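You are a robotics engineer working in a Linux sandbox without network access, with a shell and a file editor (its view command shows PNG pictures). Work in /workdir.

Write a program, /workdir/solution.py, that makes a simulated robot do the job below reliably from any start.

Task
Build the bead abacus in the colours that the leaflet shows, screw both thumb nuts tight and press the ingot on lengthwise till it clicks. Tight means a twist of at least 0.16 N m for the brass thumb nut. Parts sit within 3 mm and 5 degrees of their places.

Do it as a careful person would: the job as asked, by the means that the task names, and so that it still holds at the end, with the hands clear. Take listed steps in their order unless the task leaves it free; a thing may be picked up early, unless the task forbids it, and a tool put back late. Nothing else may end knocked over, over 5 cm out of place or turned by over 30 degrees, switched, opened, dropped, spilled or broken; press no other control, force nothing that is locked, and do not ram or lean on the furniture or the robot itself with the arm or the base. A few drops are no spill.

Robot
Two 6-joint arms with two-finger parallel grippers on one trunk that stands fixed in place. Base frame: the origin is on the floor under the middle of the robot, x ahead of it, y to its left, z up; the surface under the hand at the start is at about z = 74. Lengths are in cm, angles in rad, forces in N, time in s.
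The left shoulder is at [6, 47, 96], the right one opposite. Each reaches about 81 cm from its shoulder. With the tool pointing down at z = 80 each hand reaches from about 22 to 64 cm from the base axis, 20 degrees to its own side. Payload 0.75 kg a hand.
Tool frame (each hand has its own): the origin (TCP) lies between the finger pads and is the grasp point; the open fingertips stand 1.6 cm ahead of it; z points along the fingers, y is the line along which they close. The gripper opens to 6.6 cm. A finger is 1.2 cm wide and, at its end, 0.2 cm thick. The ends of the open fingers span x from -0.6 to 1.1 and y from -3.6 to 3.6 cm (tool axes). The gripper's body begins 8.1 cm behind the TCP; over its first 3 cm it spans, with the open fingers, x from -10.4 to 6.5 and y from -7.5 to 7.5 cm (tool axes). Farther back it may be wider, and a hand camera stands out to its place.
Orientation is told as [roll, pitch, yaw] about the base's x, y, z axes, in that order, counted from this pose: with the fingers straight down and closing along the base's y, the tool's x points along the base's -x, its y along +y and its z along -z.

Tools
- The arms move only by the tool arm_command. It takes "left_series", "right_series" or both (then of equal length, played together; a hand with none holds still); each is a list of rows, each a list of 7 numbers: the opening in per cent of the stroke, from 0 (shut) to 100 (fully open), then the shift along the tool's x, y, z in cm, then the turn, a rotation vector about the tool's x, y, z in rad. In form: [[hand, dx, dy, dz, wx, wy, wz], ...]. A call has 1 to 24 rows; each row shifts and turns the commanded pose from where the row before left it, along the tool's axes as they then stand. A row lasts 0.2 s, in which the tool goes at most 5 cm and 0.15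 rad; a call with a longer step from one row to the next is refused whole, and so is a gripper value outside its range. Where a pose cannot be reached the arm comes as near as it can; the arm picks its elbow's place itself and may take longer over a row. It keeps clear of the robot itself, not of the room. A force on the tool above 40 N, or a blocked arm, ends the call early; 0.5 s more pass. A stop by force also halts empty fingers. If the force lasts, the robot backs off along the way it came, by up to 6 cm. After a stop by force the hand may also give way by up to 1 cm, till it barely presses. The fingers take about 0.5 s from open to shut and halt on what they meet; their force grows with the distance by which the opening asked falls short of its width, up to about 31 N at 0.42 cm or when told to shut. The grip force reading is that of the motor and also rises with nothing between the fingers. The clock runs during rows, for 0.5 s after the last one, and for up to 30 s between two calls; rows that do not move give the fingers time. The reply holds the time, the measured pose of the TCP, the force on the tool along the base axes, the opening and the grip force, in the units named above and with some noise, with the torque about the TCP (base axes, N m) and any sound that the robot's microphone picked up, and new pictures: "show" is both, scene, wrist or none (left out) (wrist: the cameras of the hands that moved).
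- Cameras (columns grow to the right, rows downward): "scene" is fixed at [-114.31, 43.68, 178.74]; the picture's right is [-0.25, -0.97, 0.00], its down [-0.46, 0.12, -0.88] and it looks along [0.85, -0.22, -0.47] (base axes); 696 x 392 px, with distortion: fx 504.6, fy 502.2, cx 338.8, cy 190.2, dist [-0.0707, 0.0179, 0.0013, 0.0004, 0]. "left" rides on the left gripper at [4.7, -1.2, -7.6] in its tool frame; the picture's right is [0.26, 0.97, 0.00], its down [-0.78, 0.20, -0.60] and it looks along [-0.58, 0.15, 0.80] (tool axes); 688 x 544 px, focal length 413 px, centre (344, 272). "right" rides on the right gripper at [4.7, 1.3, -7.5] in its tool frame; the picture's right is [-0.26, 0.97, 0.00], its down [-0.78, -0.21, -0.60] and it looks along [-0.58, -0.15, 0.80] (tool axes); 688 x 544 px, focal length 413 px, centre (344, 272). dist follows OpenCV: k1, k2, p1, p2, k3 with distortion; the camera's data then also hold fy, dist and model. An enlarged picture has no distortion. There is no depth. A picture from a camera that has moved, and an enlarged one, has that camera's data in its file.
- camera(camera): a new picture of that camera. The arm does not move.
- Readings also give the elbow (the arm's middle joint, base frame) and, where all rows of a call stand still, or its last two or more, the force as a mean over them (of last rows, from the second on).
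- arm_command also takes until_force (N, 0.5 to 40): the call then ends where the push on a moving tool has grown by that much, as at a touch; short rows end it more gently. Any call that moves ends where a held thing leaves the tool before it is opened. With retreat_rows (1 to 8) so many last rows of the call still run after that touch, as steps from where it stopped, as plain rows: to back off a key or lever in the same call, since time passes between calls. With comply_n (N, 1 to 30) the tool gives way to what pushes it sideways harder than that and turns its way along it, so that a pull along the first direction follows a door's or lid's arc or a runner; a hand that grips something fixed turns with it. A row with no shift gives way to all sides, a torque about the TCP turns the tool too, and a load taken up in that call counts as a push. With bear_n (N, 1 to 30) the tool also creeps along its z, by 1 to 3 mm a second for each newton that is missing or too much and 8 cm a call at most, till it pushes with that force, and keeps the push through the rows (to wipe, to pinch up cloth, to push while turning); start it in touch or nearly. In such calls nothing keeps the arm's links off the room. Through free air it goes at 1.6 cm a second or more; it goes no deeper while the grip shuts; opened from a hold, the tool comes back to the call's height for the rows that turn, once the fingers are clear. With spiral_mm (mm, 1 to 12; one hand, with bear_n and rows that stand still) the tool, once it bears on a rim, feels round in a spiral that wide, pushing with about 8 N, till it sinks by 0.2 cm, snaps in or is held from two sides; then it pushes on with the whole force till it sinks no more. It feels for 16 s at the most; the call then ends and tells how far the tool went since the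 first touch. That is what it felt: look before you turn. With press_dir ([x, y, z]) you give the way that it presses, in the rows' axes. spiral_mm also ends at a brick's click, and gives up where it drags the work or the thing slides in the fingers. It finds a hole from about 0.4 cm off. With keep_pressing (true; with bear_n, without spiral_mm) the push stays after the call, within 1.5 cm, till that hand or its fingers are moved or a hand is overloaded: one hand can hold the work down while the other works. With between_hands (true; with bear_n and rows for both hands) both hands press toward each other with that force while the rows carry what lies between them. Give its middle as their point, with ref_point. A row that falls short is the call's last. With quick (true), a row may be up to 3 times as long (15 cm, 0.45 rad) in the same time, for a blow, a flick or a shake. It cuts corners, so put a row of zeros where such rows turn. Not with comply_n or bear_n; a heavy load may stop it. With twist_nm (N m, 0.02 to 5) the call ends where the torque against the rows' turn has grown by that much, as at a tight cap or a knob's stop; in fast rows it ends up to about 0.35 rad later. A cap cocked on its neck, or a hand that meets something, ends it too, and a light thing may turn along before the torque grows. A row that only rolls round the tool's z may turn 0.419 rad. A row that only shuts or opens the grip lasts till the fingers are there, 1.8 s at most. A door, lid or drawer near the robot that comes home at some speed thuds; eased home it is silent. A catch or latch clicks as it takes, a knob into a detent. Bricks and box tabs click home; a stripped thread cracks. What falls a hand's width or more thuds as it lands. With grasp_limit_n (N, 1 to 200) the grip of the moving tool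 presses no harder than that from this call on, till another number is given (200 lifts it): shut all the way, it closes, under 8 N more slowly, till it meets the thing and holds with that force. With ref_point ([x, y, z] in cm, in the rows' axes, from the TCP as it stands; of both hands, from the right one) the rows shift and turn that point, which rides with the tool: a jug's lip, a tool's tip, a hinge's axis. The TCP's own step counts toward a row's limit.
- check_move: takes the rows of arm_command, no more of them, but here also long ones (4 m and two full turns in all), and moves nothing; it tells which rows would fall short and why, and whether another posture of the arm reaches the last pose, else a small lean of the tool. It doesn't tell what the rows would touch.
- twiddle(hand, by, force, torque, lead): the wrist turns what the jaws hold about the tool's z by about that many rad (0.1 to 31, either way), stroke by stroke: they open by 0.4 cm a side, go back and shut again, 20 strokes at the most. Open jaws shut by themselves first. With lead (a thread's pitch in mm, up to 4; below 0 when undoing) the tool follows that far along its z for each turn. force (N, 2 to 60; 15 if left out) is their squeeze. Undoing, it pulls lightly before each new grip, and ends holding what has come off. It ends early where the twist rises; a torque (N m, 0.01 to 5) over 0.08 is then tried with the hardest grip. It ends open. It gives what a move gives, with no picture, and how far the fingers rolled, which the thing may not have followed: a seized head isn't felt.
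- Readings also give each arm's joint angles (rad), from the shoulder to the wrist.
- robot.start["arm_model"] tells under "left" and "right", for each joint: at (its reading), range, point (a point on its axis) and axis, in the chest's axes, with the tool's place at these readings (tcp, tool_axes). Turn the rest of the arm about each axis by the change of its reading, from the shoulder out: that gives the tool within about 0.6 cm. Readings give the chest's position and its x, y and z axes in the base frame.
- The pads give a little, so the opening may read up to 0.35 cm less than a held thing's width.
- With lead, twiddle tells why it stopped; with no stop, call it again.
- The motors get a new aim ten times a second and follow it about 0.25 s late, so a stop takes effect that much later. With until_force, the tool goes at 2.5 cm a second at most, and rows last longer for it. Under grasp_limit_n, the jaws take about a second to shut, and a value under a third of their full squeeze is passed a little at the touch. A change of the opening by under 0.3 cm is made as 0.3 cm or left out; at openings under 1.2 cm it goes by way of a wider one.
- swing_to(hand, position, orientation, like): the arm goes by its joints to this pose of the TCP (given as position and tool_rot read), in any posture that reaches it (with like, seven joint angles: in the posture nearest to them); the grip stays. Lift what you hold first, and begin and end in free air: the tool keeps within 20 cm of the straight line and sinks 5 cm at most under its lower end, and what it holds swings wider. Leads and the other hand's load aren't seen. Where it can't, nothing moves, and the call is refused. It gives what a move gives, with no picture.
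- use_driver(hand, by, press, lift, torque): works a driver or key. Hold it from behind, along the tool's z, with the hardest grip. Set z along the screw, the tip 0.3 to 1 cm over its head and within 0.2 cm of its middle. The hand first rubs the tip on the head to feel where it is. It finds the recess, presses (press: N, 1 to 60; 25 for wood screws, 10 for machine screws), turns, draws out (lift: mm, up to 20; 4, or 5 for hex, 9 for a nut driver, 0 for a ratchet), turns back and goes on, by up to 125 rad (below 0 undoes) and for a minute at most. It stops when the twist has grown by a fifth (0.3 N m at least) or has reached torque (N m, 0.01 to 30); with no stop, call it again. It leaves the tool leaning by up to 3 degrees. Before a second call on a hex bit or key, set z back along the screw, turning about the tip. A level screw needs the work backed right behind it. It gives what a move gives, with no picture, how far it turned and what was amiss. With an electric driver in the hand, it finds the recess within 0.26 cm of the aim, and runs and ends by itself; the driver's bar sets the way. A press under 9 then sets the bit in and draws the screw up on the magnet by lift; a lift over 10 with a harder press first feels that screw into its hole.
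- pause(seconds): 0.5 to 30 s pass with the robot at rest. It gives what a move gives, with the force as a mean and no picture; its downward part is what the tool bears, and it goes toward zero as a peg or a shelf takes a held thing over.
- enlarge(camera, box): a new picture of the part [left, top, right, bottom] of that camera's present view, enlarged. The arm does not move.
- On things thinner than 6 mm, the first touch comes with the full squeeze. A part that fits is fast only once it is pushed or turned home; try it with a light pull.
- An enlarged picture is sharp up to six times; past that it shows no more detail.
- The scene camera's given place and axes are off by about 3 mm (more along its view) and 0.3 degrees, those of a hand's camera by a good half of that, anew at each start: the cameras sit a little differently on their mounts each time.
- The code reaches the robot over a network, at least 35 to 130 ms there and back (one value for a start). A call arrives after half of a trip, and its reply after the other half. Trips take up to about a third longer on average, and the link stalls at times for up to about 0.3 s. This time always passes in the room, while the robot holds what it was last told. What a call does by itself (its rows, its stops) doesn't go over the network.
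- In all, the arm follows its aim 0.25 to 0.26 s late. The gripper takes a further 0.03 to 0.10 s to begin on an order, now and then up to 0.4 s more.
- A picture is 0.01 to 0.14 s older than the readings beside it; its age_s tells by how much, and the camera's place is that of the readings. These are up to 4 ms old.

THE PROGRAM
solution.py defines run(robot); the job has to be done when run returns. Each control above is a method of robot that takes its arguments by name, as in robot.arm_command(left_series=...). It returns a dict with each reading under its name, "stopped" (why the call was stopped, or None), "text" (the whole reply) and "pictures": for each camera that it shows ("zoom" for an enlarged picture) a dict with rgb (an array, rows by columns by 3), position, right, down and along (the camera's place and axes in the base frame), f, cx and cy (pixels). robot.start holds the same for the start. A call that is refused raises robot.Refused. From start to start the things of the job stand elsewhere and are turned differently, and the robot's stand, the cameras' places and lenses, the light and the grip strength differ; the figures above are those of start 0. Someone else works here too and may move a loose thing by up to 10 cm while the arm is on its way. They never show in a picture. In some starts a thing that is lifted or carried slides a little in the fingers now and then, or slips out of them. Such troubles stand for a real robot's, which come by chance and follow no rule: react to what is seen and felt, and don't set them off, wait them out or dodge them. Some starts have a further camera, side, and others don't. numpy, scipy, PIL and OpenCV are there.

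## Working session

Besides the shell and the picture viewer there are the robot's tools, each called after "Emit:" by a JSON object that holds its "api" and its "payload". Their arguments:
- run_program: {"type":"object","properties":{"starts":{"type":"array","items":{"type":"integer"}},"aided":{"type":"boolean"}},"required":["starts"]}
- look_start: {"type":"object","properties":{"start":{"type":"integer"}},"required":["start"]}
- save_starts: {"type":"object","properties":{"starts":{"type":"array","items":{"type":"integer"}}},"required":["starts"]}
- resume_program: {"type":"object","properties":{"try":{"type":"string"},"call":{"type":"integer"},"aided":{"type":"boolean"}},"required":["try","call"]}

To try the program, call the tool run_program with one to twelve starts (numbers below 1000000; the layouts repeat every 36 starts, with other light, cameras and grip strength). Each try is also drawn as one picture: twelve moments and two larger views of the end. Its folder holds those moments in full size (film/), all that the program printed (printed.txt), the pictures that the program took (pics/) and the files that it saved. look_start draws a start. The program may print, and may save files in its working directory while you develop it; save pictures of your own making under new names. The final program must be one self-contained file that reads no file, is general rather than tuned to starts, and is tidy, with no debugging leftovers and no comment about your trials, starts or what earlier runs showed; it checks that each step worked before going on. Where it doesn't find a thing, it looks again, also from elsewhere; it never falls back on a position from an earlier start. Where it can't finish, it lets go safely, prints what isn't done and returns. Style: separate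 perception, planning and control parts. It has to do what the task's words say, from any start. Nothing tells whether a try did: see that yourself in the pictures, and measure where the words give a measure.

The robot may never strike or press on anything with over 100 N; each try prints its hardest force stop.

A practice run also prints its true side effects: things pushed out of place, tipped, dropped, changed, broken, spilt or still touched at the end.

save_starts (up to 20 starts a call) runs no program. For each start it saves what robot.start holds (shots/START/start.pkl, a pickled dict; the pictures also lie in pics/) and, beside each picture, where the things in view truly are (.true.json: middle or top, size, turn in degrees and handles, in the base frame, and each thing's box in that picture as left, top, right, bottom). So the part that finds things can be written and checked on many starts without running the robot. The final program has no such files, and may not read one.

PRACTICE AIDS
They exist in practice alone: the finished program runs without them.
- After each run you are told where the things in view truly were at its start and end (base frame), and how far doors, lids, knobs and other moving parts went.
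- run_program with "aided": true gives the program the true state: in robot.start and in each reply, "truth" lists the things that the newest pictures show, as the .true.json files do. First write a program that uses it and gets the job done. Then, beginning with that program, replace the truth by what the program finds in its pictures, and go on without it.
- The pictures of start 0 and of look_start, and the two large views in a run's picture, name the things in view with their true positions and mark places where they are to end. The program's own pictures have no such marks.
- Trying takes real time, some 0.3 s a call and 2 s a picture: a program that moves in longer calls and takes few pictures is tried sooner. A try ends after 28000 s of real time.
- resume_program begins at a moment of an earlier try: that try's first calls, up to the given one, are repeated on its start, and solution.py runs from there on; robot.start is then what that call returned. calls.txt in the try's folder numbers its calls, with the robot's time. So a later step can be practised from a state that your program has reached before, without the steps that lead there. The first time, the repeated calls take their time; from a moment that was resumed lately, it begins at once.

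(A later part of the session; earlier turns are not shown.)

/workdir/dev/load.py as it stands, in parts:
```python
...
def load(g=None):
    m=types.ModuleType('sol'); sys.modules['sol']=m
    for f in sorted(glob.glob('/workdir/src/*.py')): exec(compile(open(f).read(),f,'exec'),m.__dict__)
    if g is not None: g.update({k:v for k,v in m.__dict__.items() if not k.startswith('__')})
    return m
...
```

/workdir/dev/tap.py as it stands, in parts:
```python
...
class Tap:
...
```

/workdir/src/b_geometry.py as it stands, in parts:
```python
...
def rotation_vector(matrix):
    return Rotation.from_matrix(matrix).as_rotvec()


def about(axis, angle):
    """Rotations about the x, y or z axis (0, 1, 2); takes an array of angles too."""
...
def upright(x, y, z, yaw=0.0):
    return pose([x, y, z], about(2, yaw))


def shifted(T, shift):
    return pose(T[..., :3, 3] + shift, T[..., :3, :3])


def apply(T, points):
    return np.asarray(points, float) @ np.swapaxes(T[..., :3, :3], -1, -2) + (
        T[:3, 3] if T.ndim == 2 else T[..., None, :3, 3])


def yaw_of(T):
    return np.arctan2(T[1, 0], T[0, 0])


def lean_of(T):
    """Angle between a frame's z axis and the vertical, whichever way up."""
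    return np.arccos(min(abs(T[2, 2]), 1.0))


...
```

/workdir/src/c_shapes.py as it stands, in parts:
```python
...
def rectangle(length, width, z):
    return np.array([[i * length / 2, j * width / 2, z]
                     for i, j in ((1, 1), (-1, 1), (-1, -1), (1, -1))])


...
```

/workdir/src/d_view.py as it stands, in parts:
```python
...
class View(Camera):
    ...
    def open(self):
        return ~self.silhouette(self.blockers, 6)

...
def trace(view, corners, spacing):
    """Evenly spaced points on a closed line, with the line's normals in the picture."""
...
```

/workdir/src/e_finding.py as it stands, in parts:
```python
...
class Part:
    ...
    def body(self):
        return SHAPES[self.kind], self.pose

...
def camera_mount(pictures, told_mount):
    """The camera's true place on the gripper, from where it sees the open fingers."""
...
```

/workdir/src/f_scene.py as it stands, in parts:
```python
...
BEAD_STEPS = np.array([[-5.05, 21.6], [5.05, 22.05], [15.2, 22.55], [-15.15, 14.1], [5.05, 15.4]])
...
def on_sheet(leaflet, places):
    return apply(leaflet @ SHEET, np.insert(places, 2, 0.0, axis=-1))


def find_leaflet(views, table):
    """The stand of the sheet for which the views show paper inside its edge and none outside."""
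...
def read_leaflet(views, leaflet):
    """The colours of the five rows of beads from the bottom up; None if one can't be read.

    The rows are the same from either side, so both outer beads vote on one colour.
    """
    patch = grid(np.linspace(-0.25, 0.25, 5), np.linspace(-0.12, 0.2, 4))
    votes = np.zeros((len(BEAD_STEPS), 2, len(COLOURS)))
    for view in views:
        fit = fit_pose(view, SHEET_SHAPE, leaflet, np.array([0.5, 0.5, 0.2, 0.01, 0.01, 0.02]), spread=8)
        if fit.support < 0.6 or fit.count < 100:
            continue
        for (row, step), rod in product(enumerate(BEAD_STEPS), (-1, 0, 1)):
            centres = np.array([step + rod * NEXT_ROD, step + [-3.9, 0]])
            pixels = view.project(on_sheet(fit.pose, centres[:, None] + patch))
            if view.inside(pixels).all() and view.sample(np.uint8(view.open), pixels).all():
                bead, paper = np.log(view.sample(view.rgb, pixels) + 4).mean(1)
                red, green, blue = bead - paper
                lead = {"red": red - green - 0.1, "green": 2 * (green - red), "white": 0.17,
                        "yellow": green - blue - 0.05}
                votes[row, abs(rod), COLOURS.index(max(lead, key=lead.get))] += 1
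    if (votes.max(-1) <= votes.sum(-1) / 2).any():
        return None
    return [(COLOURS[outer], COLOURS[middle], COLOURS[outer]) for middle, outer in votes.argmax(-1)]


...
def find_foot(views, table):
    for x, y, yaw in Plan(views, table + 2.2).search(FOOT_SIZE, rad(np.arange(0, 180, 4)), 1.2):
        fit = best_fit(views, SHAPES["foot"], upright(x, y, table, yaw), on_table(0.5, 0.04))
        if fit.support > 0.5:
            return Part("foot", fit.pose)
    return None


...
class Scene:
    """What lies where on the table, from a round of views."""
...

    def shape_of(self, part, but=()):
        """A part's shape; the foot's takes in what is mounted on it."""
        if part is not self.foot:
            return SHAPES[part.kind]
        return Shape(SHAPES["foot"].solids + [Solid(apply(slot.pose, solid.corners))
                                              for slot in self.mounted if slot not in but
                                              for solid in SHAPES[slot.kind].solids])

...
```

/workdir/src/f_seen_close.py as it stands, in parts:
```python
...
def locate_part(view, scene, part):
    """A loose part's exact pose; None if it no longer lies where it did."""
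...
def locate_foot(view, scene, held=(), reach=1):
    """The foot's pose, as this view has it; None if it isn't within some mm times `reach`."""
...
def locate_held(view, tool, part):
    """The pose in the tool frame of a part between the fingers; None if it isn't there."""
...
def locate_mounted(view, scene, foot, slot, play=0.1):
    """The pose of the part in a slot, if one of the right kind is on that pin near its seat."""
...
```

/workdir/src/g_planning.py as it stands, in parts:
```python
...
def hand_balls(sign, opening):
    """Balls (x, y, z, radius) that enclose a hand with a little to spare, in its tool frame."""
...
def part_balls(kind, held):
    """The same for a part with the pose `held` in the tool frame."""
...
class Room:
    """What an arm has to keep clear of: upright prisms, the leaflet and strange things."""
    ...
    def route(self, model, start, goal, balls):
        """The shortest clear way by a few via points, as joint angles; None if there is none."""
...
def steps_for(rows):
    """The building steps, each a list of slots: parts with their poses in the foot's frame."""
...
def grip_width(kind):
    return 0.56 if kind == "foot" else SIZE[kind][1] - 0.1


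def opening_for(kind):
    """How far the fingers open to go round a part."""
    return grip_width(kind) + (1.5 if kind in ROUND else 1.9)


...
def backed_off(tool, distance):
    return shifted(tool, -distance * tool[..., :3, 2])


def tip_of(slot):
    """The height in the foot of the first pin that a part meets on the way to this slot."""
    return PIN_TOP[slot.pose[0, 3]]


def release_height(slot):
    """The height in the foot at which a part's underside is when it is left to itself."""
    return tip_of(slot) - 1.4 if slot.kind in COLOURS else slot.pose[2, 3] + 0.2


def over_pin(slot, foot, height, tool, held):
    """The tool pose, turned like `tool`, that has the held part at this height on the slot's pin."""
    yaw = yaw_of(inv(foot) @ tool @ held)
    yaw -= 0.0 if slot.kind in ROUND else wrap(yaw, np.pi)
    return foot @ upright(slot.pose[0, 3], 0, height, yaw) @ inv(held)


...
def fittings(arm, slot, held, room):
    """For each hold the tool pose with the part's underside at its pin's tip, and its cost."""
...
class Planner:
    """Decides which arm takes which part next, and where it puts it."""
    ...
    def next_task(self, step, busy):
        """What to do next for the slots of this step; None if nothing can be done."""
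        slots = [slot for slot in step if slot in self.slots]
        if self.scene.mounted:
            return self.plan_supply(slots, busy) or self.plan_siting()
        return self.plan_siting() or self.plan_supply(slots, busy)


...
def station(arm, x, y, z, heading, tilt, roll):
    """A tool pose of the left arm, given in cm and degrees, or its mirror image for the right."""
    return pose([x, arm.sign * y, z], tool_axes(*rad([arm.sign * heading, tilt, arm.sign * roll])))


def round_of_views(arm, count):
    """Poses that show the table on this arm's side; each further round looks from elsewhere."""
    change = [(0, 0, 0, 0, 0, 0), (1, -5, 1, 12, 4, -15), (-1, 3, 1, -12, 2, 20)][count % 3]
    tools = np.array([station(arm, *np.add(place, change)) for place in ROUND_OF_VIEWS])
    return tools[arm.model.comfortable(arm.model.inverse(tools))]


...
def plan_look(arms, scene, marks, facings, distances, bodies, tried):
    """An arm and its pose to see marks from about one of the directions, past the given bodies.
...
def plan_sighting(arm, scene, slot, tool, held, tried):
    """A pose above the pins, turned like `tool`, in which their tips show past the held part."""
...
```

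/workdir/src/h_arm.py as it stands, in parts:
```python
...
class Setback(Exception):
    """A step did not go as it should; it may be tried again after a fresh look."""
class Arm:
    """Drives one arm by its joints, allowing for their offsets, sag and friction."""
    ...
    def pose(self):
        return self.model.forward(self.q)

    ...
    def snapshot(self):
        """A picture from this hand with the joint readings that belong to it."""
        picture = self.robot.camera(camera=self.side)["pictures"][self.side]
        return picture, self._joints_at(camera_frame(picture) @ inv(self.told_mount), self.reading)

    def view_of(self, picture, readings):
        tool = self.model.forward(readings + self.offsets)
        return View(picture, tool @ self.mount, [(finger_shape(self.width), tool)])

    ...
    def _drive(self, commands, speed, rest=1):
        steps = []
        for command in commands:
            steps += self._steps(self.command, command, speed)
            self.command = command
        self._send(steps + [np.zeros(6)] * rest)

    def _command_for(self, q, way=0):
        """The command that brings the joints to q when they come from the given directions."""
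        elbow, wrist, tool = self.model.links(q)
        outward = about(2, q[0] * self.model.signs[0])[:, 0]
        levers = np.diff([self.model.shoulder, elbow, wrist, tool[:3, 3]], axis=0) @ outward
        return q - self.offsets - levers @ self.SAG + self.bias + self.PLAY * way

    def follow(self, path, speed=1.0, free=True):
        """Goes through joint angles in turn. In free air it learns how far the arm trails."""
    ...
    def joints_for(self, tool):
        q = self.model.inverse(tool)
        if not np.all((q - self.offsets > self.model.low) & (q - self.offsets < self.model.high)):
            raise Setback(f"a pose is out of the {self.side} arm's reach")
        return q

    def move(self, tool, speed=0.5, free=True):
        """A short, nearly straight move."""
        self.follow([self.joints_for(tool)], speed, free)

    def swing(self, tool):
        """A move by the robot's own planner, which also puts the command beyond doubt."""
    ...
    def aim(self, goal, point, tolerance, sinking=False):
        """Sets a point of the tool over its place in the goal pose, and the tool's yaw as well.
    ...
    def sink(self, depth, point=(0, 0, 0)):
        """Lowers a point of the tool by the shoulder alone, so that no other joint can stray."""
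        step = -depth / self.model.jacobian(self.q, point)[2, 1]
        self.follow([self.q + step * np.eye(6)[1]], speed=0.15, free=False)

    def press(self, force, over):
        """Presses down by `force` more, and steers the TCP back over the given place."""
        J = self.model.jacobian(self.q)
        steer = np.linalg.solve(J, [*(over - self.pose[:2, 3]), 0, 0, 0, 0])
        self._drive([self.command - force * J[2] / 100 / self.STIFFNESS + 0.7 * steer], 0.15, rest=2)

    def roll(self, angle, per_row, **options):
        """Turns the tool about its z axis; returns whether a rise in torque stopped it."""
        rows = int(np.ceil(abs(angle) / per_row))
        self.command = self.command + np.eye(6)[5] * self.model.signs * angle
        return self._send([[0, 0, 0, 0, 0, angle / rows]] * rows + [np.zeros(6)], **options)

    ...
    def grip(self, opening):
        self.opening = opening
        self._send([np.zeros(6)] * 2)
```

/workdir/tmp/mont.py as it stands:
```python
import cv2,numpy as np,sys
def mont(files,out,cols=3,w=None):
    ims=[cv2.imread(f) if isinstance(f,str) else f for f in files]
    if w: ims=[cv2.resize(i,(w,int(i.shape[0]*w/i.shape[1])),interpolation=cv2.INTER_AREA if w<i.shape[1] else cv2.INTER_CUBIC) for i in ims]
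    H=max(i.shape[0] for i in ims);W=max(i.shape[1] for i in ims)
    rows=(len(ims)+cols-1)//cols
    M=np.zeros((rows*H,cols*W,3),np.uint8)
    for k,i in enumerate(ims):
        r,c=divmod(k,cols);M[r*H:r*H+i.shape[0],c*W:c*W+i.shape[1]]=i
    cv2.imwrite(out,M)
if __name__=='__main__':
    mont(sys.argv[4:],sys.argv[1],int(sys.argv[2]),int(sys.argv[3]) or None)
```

```bash
cd /workdir && python3 - <<'E'
s=open('src/f_scene.py').read()
s=s.replace('''    """The colours of the five rows of beads from the bottom up; None if one can't be read.
''','''    """The colours of the five rows of beads from the bottom up, with None for an unread row.
''').replace('''    if (votes.max(-1) <= votes.sum(-1) / 2).any():
        return None
    return [(COLOURS[outer], COLOURS[middle], COLOURS[outer]) for middle, outer in votes.argmax(-1)]
''','''    clear = (votes.max(-1) > votes.sum(-1) / 2).all(-1)
    return [(COLOURS[outer], COLOURS[middle], COLOURS[outer]) if read else None
            for (middle, outer), read in zip(votes.argmax(-1), clear)]
''')
s=s.replace('''    def shape_of(self, part, but=()):''','''    def place_foot(self, seen):
        """Notes the foot as standing on the table, with its pins' tips where a view had them."""
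        self.foot.pose = upright(*apply(seen, UP * RAIL_TOP)[:2], self.table, yaw_of(seen))

    def shape_of(self, part, but=()):''')
open('src/f_scene.py','w').write(s)
E
cat > src/i_hand.py <<'E'
# ---------------------------------------------------------------- control: handling the parts

TIGHT = 0.27            # N m beyond the wrist's own friction; the job asks for 0.16
SNAP_FORCE = 33.0       # N, the hardest push on the ingot


class Hand:
    """What one arm does with the parts. Every action checks its outcome or raises a Setback."""

    def __init__(self, arm, scene):
        self.arm, self.scene = arm, scene
        self.held = None            # the part in the fingers, with its pose in the tool frame

    def travel(self, tool):
        arm, scene = self.arm, self.scene
        balls = hand_balls(arm.sign, max(arm.opening, arm.width))
        if self.held:
            balls = np.vstack([balls, part_balls(self.held.kind, self.held.pose)])
        heavy = self.held is not None and self.held.kind == "foot"
        room = Room(scene, without=scene.foot if heavy else None)
        way = room.route(arm.model, arm.q, arm.joints_for(tool), balls)
        if way is None:
            raise Setback(f"the {arm.side} arm has no clear way")
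        arm.follow(way, speed=0.35 if heavy else 0.8 if self.held else 1.0)

    def rise(self, height, speed=0.3):
        self.arm.move(shifted(self.arm.pose, UP * height), speed)

    def settle(self, tool, point, heights):
        """Brings a point of the tool near its place, within the given heights above it."""
        for _ in range(4):
            self.arm.move(tool, speed=0.25)
            miss = apply(self.arm.pose, point) - apply(tool, point)
            if norm(miss[:2]) < 0.45 and heights[0] < miss[2] < heights[1]:
                return
            if miss[2] > 0.8:
                break
        if norm(miss) > 0.7:
            raise Setback(f"the {self.arm.side} hand doesn't get to where it should")

    def close_on(self, kind):
        self.arm.grip(0.0)
        if abs(self.arm.width - grip_width(kind)) > 0.35:
            raise Setback(f"the fingers didn't close on the {kind}")

    def let_go(self, room=0.8):
        self.arm.relax()
        self.arm.grip(min(self.arm.width + room, FULL_OPENING))
        self.held = None

    # picking up and setting down

    def perform(self, task):
        """Carries out a task; if it fails with the part in hand, puts that back first."""
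        unladen = self.arm.bias
        origin = self.pick(task.part, task.tool)
        try:
            self.rise(LIFT, speed=0.2)
            if task.slot:
                self.fit(task.slot)
            else:
                self.set_down(task.drop, unladen)
                task.part.pose = task.goal
                self.scene.parts += [task.part] * (task.part is not self.scene.foot)
        except Setback:
            if self.held and self.arm.width > 0.3:
                self.rise(2.0)
                self.set_down(origin, unladen)
            raise

    def pick(self, part, tool):
        """Grips a part that a close look has confirmed; returns the tool's pose."""
        arm, scene = self.arm, self.scene
        held = inv(tool) @ part.pose
        arm.opening = opening_for(part.kind)
        self.travel(backed_off(tool, LOOK_BACK))
        view = arm.view()
        found = locate_foot(view, scene) if part is scene.foot else locate_part(view, scene, part)
        if found is None:
            raise Setback(f"the {part.kind} part isn't where it was")
        tool = upright(*found[:3, 3], yaw_of(found)) @ inv(held)
        arm.move(backed_off(tool, 2.2))
        self.settle(tool, (0, 0, 1), heights=(-0.4, 0.2))
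        arm.aim(tool, (0, 0, 1), tolerance=(0.15, 0.03))
        self.close_on(part.kind)
        held = inv(arm.pose) @ found
        held[1, 3] = 0.0
        self.held = Part(part.kind, held)
        scene.parts = [other for other in scene.parts if other is not part]
        return arm.pose

    def set_down(self, tool, unladen):
        """The last bit goes by the command that suits an empty hand, so the table takes the load."""
        arm = self.arm
        self.travel(shifted(tool, LIFT * UP))
        arm.move(shifted(tool, 1.3 * UP), speed=0.2)
        if self.held.kind == "foot":
            arm.bias = unladen
        arm.move(tool, speed=0.1, free=False)
        if arm.width < 0.3:
            raise Setback(f"the {self.held.kind} part was lost on the way")
        self.let_go(room=1.5)
        arm.move(backed_off(arm.pose, LOOK_BACK), speed=0.3)

    # putting parts on the pins

    def measure_hold(self, view):
        held = locate_held(view, self.arm.pose, self.held)
        if held is None:
            raise Setback(f"the {self.held.kind} part doesn't show between the fingers")
        self.held.pose = held

    def measure_foot(self, view, reach):
        """The foot's pose in this view, past the held part."""
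        foot = locate_foot(view, self.scene, [(self.held.body[0], self.arm.pose @ self.held.pose)], reach)
        if foot is not None:
            self.scene.place_foot(foot)
        return foot

    def height_in(self, foot):
        """How high the held part's underside is in the foot."""
        return (inv(foot) @ self.arm.pose @ self.held.pose)[2, 3]

    def fit(self, slot):
        arm, scene, tried = self.arm, self.scene, []
        for _ in range(4):
            (tool,), (cost,) = fittings(arm, slot, self.held.pose[None], Room(scene))
            sighting = plan_sighting(arm, scene, slot, tool, self.held.pose, tried)
            if cost == np.inf or sighting is None:
                break
            tried.append(sighting)
            self.travel(sighting)
            view = arm.view()
            self.measure_hold(view)
            foot = self.measure_foot(view, reach=2)
            if foot is None and len(tried) > 1:
                raise Setback("the foot isn't where it was")
            if foot is not None and (foot := self.thread(slot, foot)) is not None:
                return self.finish(slot, foot)
        raise Setback(f"the {slot.kind} part doesn't go on its pin")

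    def thread(self, slot, foot):
        """Lowers the held part over its pin's tip. Returns the foot's pose, or None after a miss."""
        arm, tip = self.arm, tip_of(slot)

        def goal(height):
            return over_pin(slot, foot, height, arm.pose, self.held.pose)

        arm.move(goal(max(tip + 1.5, 18.3)))
        self.settle(goal(tip + 0.65), self.held.pose[:3, 3], heights=(-0.35, 0.5))
        view = arm.view()
        self.measure_hold(view)
        closer = None if slot.kind in BARS else self.measure_foot(view, reach=0)
        foot = foot if closer is None else closer
        point = self.held.pose[:3, 3]
        arm.aim(goal(tip), point, tolerance=(0.08, 0.1 if slot.kind in ROUND else 0.012), sinking=True)
        depth, enough = {"nut": (0.6, -0.05), "ingot": (0.8, 0.35)}.get(slot.kind, (1.0, 0.45))
        arm.sink(self.height_in(foot) - tip + depth, point)
        self.measure_hold(arm.view())
        if self.height_in(foot) < tip - enough:
            return foot
        self.rise(2.0)
        return None

    def finish(self, slot, foot):
        """Takes a threaded part home, fastens it if it is one to be fastened, and withdraws."""
        arm = self.arm
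        if slot.kind == "nut":
            self.held = None
            self.screw(slot, foot)
        elif slot.kind == "ingot":
            self.snap(slot, foot)
        elif slot.kind in BARS:
            self.slide_down(slot, foot)
        else:
            arm.sink(max(self.height_in(foot) - release_height(slot), 0.0))
        self.let_go()
        self.scene.mounted.append(slot)
        self.withdraw()

    def withdraw(self):
        """Straight up, till the fingertips are above the abacus."""
        height = self.scene.table + RAIL_TOP + 5.5 - self.arm.pose[2, 3]
        for _ in range(steps := int(np.ceil(height / 5))):
            self.rise(height / steps)

    def slide_down(self, slot, foot):
        seat, point = release_height(slot), self.held.pose[:3, 3]
        for _ in range(12):
            if self.height_in(foot) < seat + 0.25:
                return
            goal = over_pin(slot, foot, max(self.height_in(foot) - 1.2, seat), self.arm.pose, self.held.pose)
            self.arm.move(goal, speed=0.1, free=False)
            self.arm.aim(goal, point, tolerance=(0.15, 0.015))
        self.rise(tip_of(slot) - self.height_in(foot))
        raise Setback(f"the {slot.kind} sticks on the way down")

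    def snap(self, slot, foot):
        arm = self.arm
        goal = over_pin(slot, foot, self.height_in(foot), arm.pose, self.held.pose)
        arm.aim(goal, self.held.pose[:3, 3], tolerance=(0.12, 0.015))
        arm.sounds, over = "", arm.pose[:2, 3]
        for _ in range(16):
            arm.press(3.5, over)
            if "snap" in arm.sounds or "click" in arm.sounds:
                return
            if arm.push > SNAP_FORCE:
                break
        arm.relax()
        raise Setback("the ingot doesn't click")

    # screwing

    def take_nut(self, slot):
        """Winds the open hand back and grips the nut on its stud, right on the wrist's axis."""
        arm, scene = self.arm, self.scene
        arm.roll(STROKE[0] - arm.rolled, per_row=0.38)
        view = arm.view()
        nut = Part("nut", shifted(slot.pose, 0.3 * UP))
        foot = locate_foot(view, scene, [(SHAPES["nut"], scene.foot.pose @ nut.pose)])
        seen = None if foot is None else locate_mounted(view, scene, foot, nut, play=0.2)
        if seen is None:
            raise Setback("the nut doesn't show on its stud")
        scene.place_foot(foot)
        tool = pose([*seen[:2, 3], apply(foot, UP * (RAIL_TOP + 2.1))[2]], about(2, yaw_of(arm.pose) + np.pi) @ DOWN)
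        if lean_of(arm.pose) > 0.02 or abs(arm.pose[2, 3] - tool[2, 3]) > 0.25:
            self.settle(tool, (0, 0, 1), heights=(-0.25, 0.25))
        arm.aim(tool, (0, 0, 1), tolerance=(0.08, 0.2))
        self.close_on("nut")

    def screw(self, slot, foot):
        """Turns the gripped nut down, stroke by stroke, till it is tight."""
        arm, frictions = self.arm, []
        for _ in range(12):
            while arm.rolled < STROKE[1] - 0.1:
                stopped = arm.roll(min(1.8, STROKE[1] - arm.rolled), per_row=0.15, twist_nm=0.08)
                friction = np.median(frictions) if frictions else arm.twist
                if (stopped or arm.twist > friction + 0.1) and self.tighten(friction):
                    return
                frictions.append(arm.twist)
            self.let_go(room=1.5)
            self.take_nut(slot)
        raise Setback("the nut doesn't come tight")

    def tighten(self, friction):
        """Small turns with the foot pinned to the table; returns whether the nut got tight."""
        arm, over = self.arm, self.arm.pose[:2, 3]
        for _ in range(4):
            if arm.push < 12:
                arm.press(4.0, over)
        for count in range(30):
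            torque = arm.twist - friction
            if torque > TIGHT:
                return True
            if arm.rolled > STROKE[1] + 0.3 or count > 4 and torque < 0.06:
                break
            arm.roll(np.clip((TIGHT + 0.05 - torque) / 10, 0.008, 0.03), per_row=0.1)
        arm.relax()
        return False
E
cat > src/j_job.py <<'E'
# ---------------------------------------------------------------- the job

TABLE = 74.0
KIT_SIZE = 20           # loose parts: fifteen beads, beam, rail, two nuts and the ingot
STEP_NAMES = ["the first row of beads", "the second row of beads", "the third row of beads",
              "the fourth row of beads", "the beam", "the upper row of beads", "the top rail",
              "the thumb nuts", "the ingot"]


class Job:
    def __init__(self, robot):
        self.arms = [Arm(robot, side) for side in ("left", "right")]
        self.busy = None            # the one arm that isn't parked
        self.scene = None
        self.steps = None
        self.steps_done = 0
        self.rounds = 0
        self.calibrated = False

    def hand(self, arm):
        """This arm's hand, with the other one out of its way."""
        if self.busy is not arm:
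            self.park()
        self.busy = arm
        return Hand(arm, self.scene)

    def park(self):
        if arm := self.busy:
            arm.opening = FULL_OPENING
            Hand(arm, self.scene).travel(station(arm, *PARKED))
            self.busy = None

    def look(self, marks, facings, distances, bodies, tried):
        """A view of the marks from a place that hasn't been tried."""
        arms = sorted(self.arms, key=lambda arm: arm is not self.busy)
        plan = plan_look(arms, self.scene, marks, facings, distances, bodies, tried)
        if plan is None:
            raise Setback("there is no place to look from")
        arm, tool = plan
        hand = self.hand(arm)
        arm.opening = FULL_OPENING
        hand.travel(tool)
        view = arm.view()
        tried.append(view.eye)
        return view

    # taking stock

    def take_round(self):
        """Pictures of the whole table, as (arm, picture, joint readings)."""
        shots = []
        for arm in self.arms:
            arm.opening = FULL_OPENING
            arm.swing(station(arm, *PARKED))
        for arm in self.arms:
            for tool in round_of_views(arm, self.rounds):
                arm.move(tool, speed=1.0)
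                shots.append((arm, *arm.snapshot()))
            arm.move(station(arm, *PARKED), speed=1.0)
        self.rounds += 1
        return shots

    def calibrate(self, shots):
        for arm in self.arms:
            arm.mount = camera_mount([picture for a, picture, _ in shots if a is arm], arm.told_mount)
        offsets = calibrate([(arm.model, arm.mount, q, arm.view_of(picture, q))
                             for arm, picture, q in shots], TABLE)
        for arm in self.arms if offsets else ():
            arm.offsets = offsets[arm.model]
        self.calibrated = offsets is not None

    def survey(self):
        """Finds all things afresh; looks again from elsewhere while any is missing."""
        self.park()
        shots, known = [], self.scene
        for _ in range(2):
            shots += self.take_round()
            if not self.calibrated:
                self.calibrate(shots)
            views = [arm.view_of(picture, q) for arm, picture, q in shots]
            leaflet, foot = find_leaflet(views, TABLE), find_foot(views, TABLE)
            if not self.calibrated or leaflet is None or foot is None:
                continue
            if known and abs(wrap(yaw_of(foot.pose) - yaw_of(known.foot.pose))) > np.pi / 2:
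                foot.pose = foot.pose @ upright(0, 0, 0, np.pi)
            self.scene = Scene(views, TABLE, leaflet, foot, known.mounted if known else [])
            if len(self.scene.parts) + len(self.scene.mounted) >= KIT_SIZE:
                break
        if self.scene is known:
            raise Setback("the kit and its leaflet aren't to be seen")

    def read_steps(self):
        scene, views, tried = self.scene, [], []
        unread = BEAD_STEPS
        for _ in range(6):
            marks = on_sheet(scene.leaflet, np.vstack([unread + [side, 0] for side in (-5, 0, 4)]))
            views.append(self.look(marks, [(scene.leaflet @ SHEET)[:3, 2]], (32, 40),
                                   [(scene.shape_of(scene.foot), scene.foot.pose)], tried))
            rows = read_leaflet(views, scene.leaflet)
            unread = BEAD_STEPS[[row is None for row in rows]]
            if not len(unread):
                self.steps = steps_for(rows)
                return
        raise Setback("the leaflet can't be read")

    def seen_in_place(self, slots):
        """Which of these slots show their part, from one side or another."""
        scene, seen, tried = self.scene, [], []
        for _ in range(3):
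            unseen = [slot for slot in slots if slot not in seen]
            if not unseen:
                break
            foot = scene.foot.pose
            marks = np.vstack([apply(foot @ slot.pose, rectangle(*SIZE[slot.kind]) * [0.6, 0.6, 1])
                               for slot in unseen])
            facings = [foot[:3, :3] @ [0, side * 0.7, 0.7] for side in (-1, 1)]
            view = self.look(marks, facings, (20, 27), [(scene.shape_of(scene.foot, slots), foot)], tried)
            foot = locate_foot(view, scene, reach=2)
            if foot is not None:
                scene.place_foot(foot)
                seen += [slot for slot in unseen if is_seated(view, scene, foot, slot)]
        return seen

    # building

    def build_step(self, step):
        scene = self.scene
        for _ in range(25):
            if all(slot in scene.mounted for slot in step):
                break
            task = Planner(self.arms, scene, sum(self.steps, [])).next_task(step, self.busy)
            if task is None:
                raise Setback("a part is missing or out of reach")
            self.hand(task.arm).perform(task)
            if task.part is scene.foot:
                self.survey()
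                scene = self.scene
        seen = self.seen_in_place(step)
        if len(seen) < len(step):
            scene.mounted[:] = [slot for slot in scene.mounted if slot in seen or slot not in step]
            raise Setback("not all of its parts show in their places")

    def free_the_hand(self):
        if self.busy:
            hand = Hand(self.busy, self.scene)
            hand.let_go(room=0.8 * (self.busy.opening == 0))
            hand.rise(LIFT)

    def attempt(self):
        """Takes stock and builds on from where the work stands."""
        self.free_the_hand()
        self.survey()
        if self.steps is None:
            self.read_steps()
        while self.steps_done < len(self.steps):
            self.build_step(self.steps[self.steps_done])
            self.steps_done += 1
        self.park()


def run(robot):
    job = Job(robot)
    for _ in range(4):
        try:
            job.attempt()
            print("The abacus is built, both nuts are tight and the ingot has clicked.")
            return
        except Setback as setback:
            print("Setback:", setback)
    print("Not done:", ", ".join(STEP_NAMES[job.steps_done:]))
E
python3 - <<'E'
s=open('/workdir/src/h_arm.py').read()
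s=s.replace('''    def roll(self, angle''','''    def relax(self):
        """Stops pushing and twisting: the command goes to where the arm is."""
        resting = self._command_for(self.q)
        strained = np.abs(self.command - resting) > self.PLAY + 0.006
        if strained.any():
            self._drive([np.where(strained, resting, self.command)], 0.3, rest=0)

    def roll(self, angle''')
open('/workdir/src/h_arm.py','w').write(s)
s=open('/workdir/src/f_seen_close.py').read()
s+='''

def is_seated(view, scene, foot, slot):
    """Whether the slot's part shows within 3 mm and 5 degrees of its place."""
    seen = locate_mounted(view, scene, foot, slot)
    if seen is None:
        return False
    off = inv(foot @ slot.pose) @ seen
    return norm(off[:3, 3]) < 0.3 and abs(yaw_of(off)) < rad(5)
'''
open('/workdir/src/f_seen_close.py','w').write(s)
E
cat > dev/trace.py <<'E'
"""dev only: logs what the program measures and decides"""
import numpy as np,time,traceback
def install(S,tap,out):
    def say(*a): print('%4d %6.1f'%(tap.n,state['t']()),*a,file=out,flush=True)
    def tm():
        return state['last']
    state={'t':tm,'last':0.,'fit':None,'nfit':0}
    def clock():
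        r=tap.last
        if isinstance(r,dict) and 'time_s' in r: state['last']=r['time_s']
    def v(a,n=2): return '['+' '.join('%.*f'%(n,x) for x in np.ravel(a))+']'
    def delta(T,E): return v(T[:3,3]-E[:3,3])+v(np.degrees(S.rotation_vector(T[:3,:3]@E[:3,:3].T)),1)
    def wrap(owner,name,after=None,before=None):
        f=getattr(owner,name)
        def g(*a,**k):
            clock(); c=before(*a,**k) if before else None
            try: r=f(*a,**k)
            except S.Setback as e:
                clock()
                if not getattr(e,'told',0): e.told=1; say('!!!! SETBACK in',name,':',e)
                raise
            clock()
            if after: after(r,c,*a,**k)
            return r
        setattr(owner,name,g)
    def fitted(r,c,view,shape,expected,*a,**k): state['fit']=r; state['nfit']+=1
    wrap(S,'fit_pose',fitted)
    def sp(r,c,*a,**k): state['fit']=r
    wrap(S,'search_pose',sp)
    def fs(): f=state['fit']; n=state['nfit']; state['nfit']=0; return 'sup %.2f n %d%s'%(f.support,f.count,' x%d'%n if n>1 else '')
    def zero(*a,**k): state['nfit']=0
    def truth(name,T,h):
        r=tap.last; l=[t for t in r.get('truth',[]) if name in t['name']] if isinstance(r,dict) else []
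        if not l or T is None: return ''
        c=S.apply(T,[0,0,h/2]); t=min(l,key=lambda t:np.linalg.norm(c-t['centre']))
        return '' if np.linalg.norm(c-t['centre'])>3 else ' -true'+v(c-t['centre'])+(' tilt %d'%t['tilt'] if t['tilt']>1 else '')
    nm=lambda k:'bead' if k in S.COLOURS else k
    wrap(S,'locate_part',lambda r,c,view,scene,part:say('  part',part.kind,fs(),'NONE' if r is None else delta(r,part.pose),truth(nm(part.kind),r,S.SIZE[part.kind][2])),zero)
    wrap(S,'locate_foot',lambda r,c,view,scene,*a,**k:say('  foot',fs(),'NONE' if r is None else delta(r,scene.foot.pose),truth('foot',r,17.4)),zero)
    wrap(S,'locate_held',lambda r,c,view,tool,part:say('  held',fs(),'NONE' if r is None else v(r[:3,3])+' d'+delta(r,part.pose)+truth(nm(part.kind),tool@r,S.SIZE[part.kind][2])),zero)
    wrap(S,'locate_mounted',lambda r,c,view,scene,foot,slot,**k:say('  mounted',slot.kind,fs(),'NONE' if r is None else delta(np.linalg.inv(foot)@r,slot.pose)+truth(nm(slot.kind),r,S.SIZE[slot.kind][2])),zero)
    wrap(S,'read_leaflet',lambda r,c,*a:say('leaflet',[x and ''.join(y[0] for y in x) for x in r]))
    wrap(S.Arm,'aim',lambda r,c,arm,*a,**k:say('  aim off %.2f in %d lean %.1f'%(r,tap.n-c,np.degrees(S.lean_of(arm.pose)))),lambda *a,**k:tap.n)
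    wrap(S.Arm,'sink',lambda r,c,arm,d,*a:say('  sink %.2f ->'%d,v(arm.pose[:3,3]-c),'F %.1f'%arm.push),lambda arm,*a:arm.pose[:3,3])
    wrap(S.Arm,'press',lambda r,c,arm,f,over:say('  press F %.1f'%arm.push,v(arm.pose[:2,3]-over),'z %.2f'%arm.pose[2,3],arm.sounds[-20:]))
    wrap(S.Arm,'roll',lambda r,c,arm,angle,**k:say('  roll %.3f at %.3f tw %.2f F %.1f w %.2f'%(angle,arm.rolled,arm.twist,arm.push,arm.width),v(arm.pose[:3,3]),'STOP '+tap.last['stopped'][:90] if r else ''))
    wrap(S.Arm,'grip',lambda r,c,arm,o:o==0 and say('  grip w %.2f'%arm.width))
    wrap(S.Hand,'settle',lambda r,c,h,tool,point,**k:say('  settle in %d'%(tap.n-c),v(S.apply(h.arm.pose,point)-S.apply(tool,point))),lambda *a,**k:tap.n)
    wrap(S.Hand,'travel',lambda r,c,h,tool:say('  travel',v(tool[:3,3],0),'err',v(h.arm.pose[:3,3]-tool[:3,3],1),'%.1fs'%(state['last']-c)),lambda *a:state['last'])
    wrap(S.Hand,'perform',None,lambda h,t:say('TASK',h.arm.side,t.part.kind,v(t.part.xy,1),'tilt %.0f'%np.degrees(S.lean_of(t.tool)),'cost %.1f'%t.cost,'slot '+v(t.slot.pose[[0,2],3],1) if t.slot else 'to '+v(t.goal[:2,3],0)))
    wrap(S.Hand,'thread',lambda r,c,h,slot,foot:say('  thread','MISS' if r is None else 'depth %.2f'%(S.tip_of(slot)-h.height_in(r))))
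    for n in ('pick','set_down','fit','finish','slide_down','snap','screw','take_nut'):
        if hasattr(S.Hand,n): wrap(S.Hand,n)
    wrap(S.Job,'survey',lambda r,c,j:say('SURVEY rounds',j.rounds,'foot',v(j.scene.foot.xy,1),'%.0f'%np.degrees(S.yaw_of(j.scene.foot.pose)),dict(S.Counter(p.kind for p in j.scene.parts)),'mounted',len(j.scene.mounted)))
    wrap(S.Job,'seen_in_place',lambda r,c,j,slots:say('SEEN',len(r),'of',len(slots)))
    wrap(S.Job,'calibrate',lambda r,c,j,shots:say('CAL',j.calibrated,*[v(np.degrees(a.offsets),1)+v((np.linalg.inv(a.told_mount)@a.mount)[:3,3]) for a in j.arms]))
    wrap(S.Job,'attempt')
    return say
E
cat > solution.py <<'E'
import os
os.environ['OMP_NUM_THREADS']=os.environ['OPENBLAS_NUM_THREADS']='1'
import sys; sys.path.insert(0,'/workdir/dev')
from load import load
from tap import Tap
import importlib.util,traceback
spec=importlib.util.spec_from_file_location('tracer','/workdir/dev/trace.py'); tracer=importlib.util.module_from_spec(spec); spec.loader.exec_module(tracer)
def run(robot):
    S=load(); tap=Tap(robot); out=open('trace.txt','w'); tracer.install(S,tap,out)
    try: S.run(tap)
    except Exception: traceback.print_exc(file=out); out.flush(); print('CRASH')
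E
mv dev/trace.py dev/tracer.py; python3 - <<'E'
s=open('/workdir/solution.py').read()
s=s.replace("import importlib.util,traceback\nspec=importlib.util.spec_from_file_location('tracer','/workdir/dev/trace.py'); tracer=importlib.util.module_from_spec(spec); spec.loader.exec_module(tracer)\n","import tracer,traceback\n")
open('/workdir/solution.py','w').write(s); open('/workdir/dev/stub.py','w').write(s)
E
cat > dev/fake.py <<'E'
"""dry run of the motion logic with an ideal robot and no pictures"""
E
python3 -c "
import sys; sys.path.insert(0,'dev')
from load import *; S=load(); print('ok')"; python3 -m pyflakes --version 2>/dev/null
```

```text
ok
```

Emit:
{"api": "run_program", "payload": {"starts": [100], "aided": true}}

```text
start 100: the program ran to its end; ended at 1009 s after 564 calls; force stops 0; side effects: none; picture: runs/016_start100/film.png
truly, at the start (base frame, cm): abacus foot middle [35.9, 0.9, 82.7], turned -89.0 degrees; abacus bead middle [26.8, 11.5, 74.8], turned 178.0 degrees; abacus bead middle [52.8, 23.8, 74.8], turned -111.0 degrees; abacus bead middle [50.8, -15.0, 74.8], turned 87.0 degrees; abacus bead middle [23.0, -3.1, 74.8], turned -94.0 degrees; abacus bead middle [29.4, -20.1, 74.8], turned -146.0 degrees; abacus bead middle [21.7, 35.0, 74.8], turned -121.0 degrees; abacus bead middle [34.1, 29.0, 74.8], turned 80.0 degrees; abacus bead middle [28.4, 22.9, 74.8], turned -16.0 degrees; abacus bead middle [27.6, -14.2, 74.8], turned 139.0 degrees; abacus bead middle [24.2, -25.4, 74.8], turned -170.0 degrees; abacus bead middle [37.0, -22.2, 74.8], turned -65.0 degrees; abacus bead middle [48.1, 32.8, 74.8], turned -73.0 degrees; abacus bead middle [24.7, 5.8, 74.8], turned 110.0 degrees; abacus bead middle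 [48.4, 17.3, 74.8], turned 32.0 degrees; abacus beam middle [51.3, 2.7, 74.6], turned -81.0 degrees
truly, at the end (base frame, cm): abacus foot middle [30.9, 0.1, 82.7], turned -88.0 degrees; abacus bead middle [31.0, -4.4, 77.2], turned -114.0 degrees; abacus bead middle [30.8, 0.1, 77.2], turned -125.0 degrees; abacus bead middle [30.8, 4.5, 77.2], turned -139.0 degrees; abacus bead middle [31.0, -4.3, 78.8], turned 130.0 degrees; abacus bead middle [30.9, 0.0, 78.8], turned -21.0 degrees; abacus bead middle [30.9, 0.1, 80.4], turned -138.0 degrees; abacus bead middle [30.9, 0.1, 82.0], turned -14.0 degrees; abacus bead middle [30.8, 4.4, 78.8], turned 52.0 degrees; abacus bead middle [30.8, 4.4, 80.4], turned -32.0 degrees; abacus bead middle [30.8, 4.4, 82.0], turned 94.0 degrees; abacus bead middle [31.0, -4.3, 80.4], turned 84.0 degrees; abacus bead middle [31.0, -4.3, 82.0], turned -51.0 degrees; abacus bead middle [48.1, 32.8, 74.8], turned -73.0 degrees; abacus bead middle [34.0, -15.6, 74.8], turned -8.0 degrees; abacus bead middle [48.4, 17.3, 74.8], turned 32.0 degrees
Setback: the fingers didn't close on the green
Setback: the yellow part isn't where it was
Setback: the yellow part isn't where it was
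Setback: the yellow part isn't where it was
Not done: the upper row of beads, the top rail, the thumb nuts, the ingot
```

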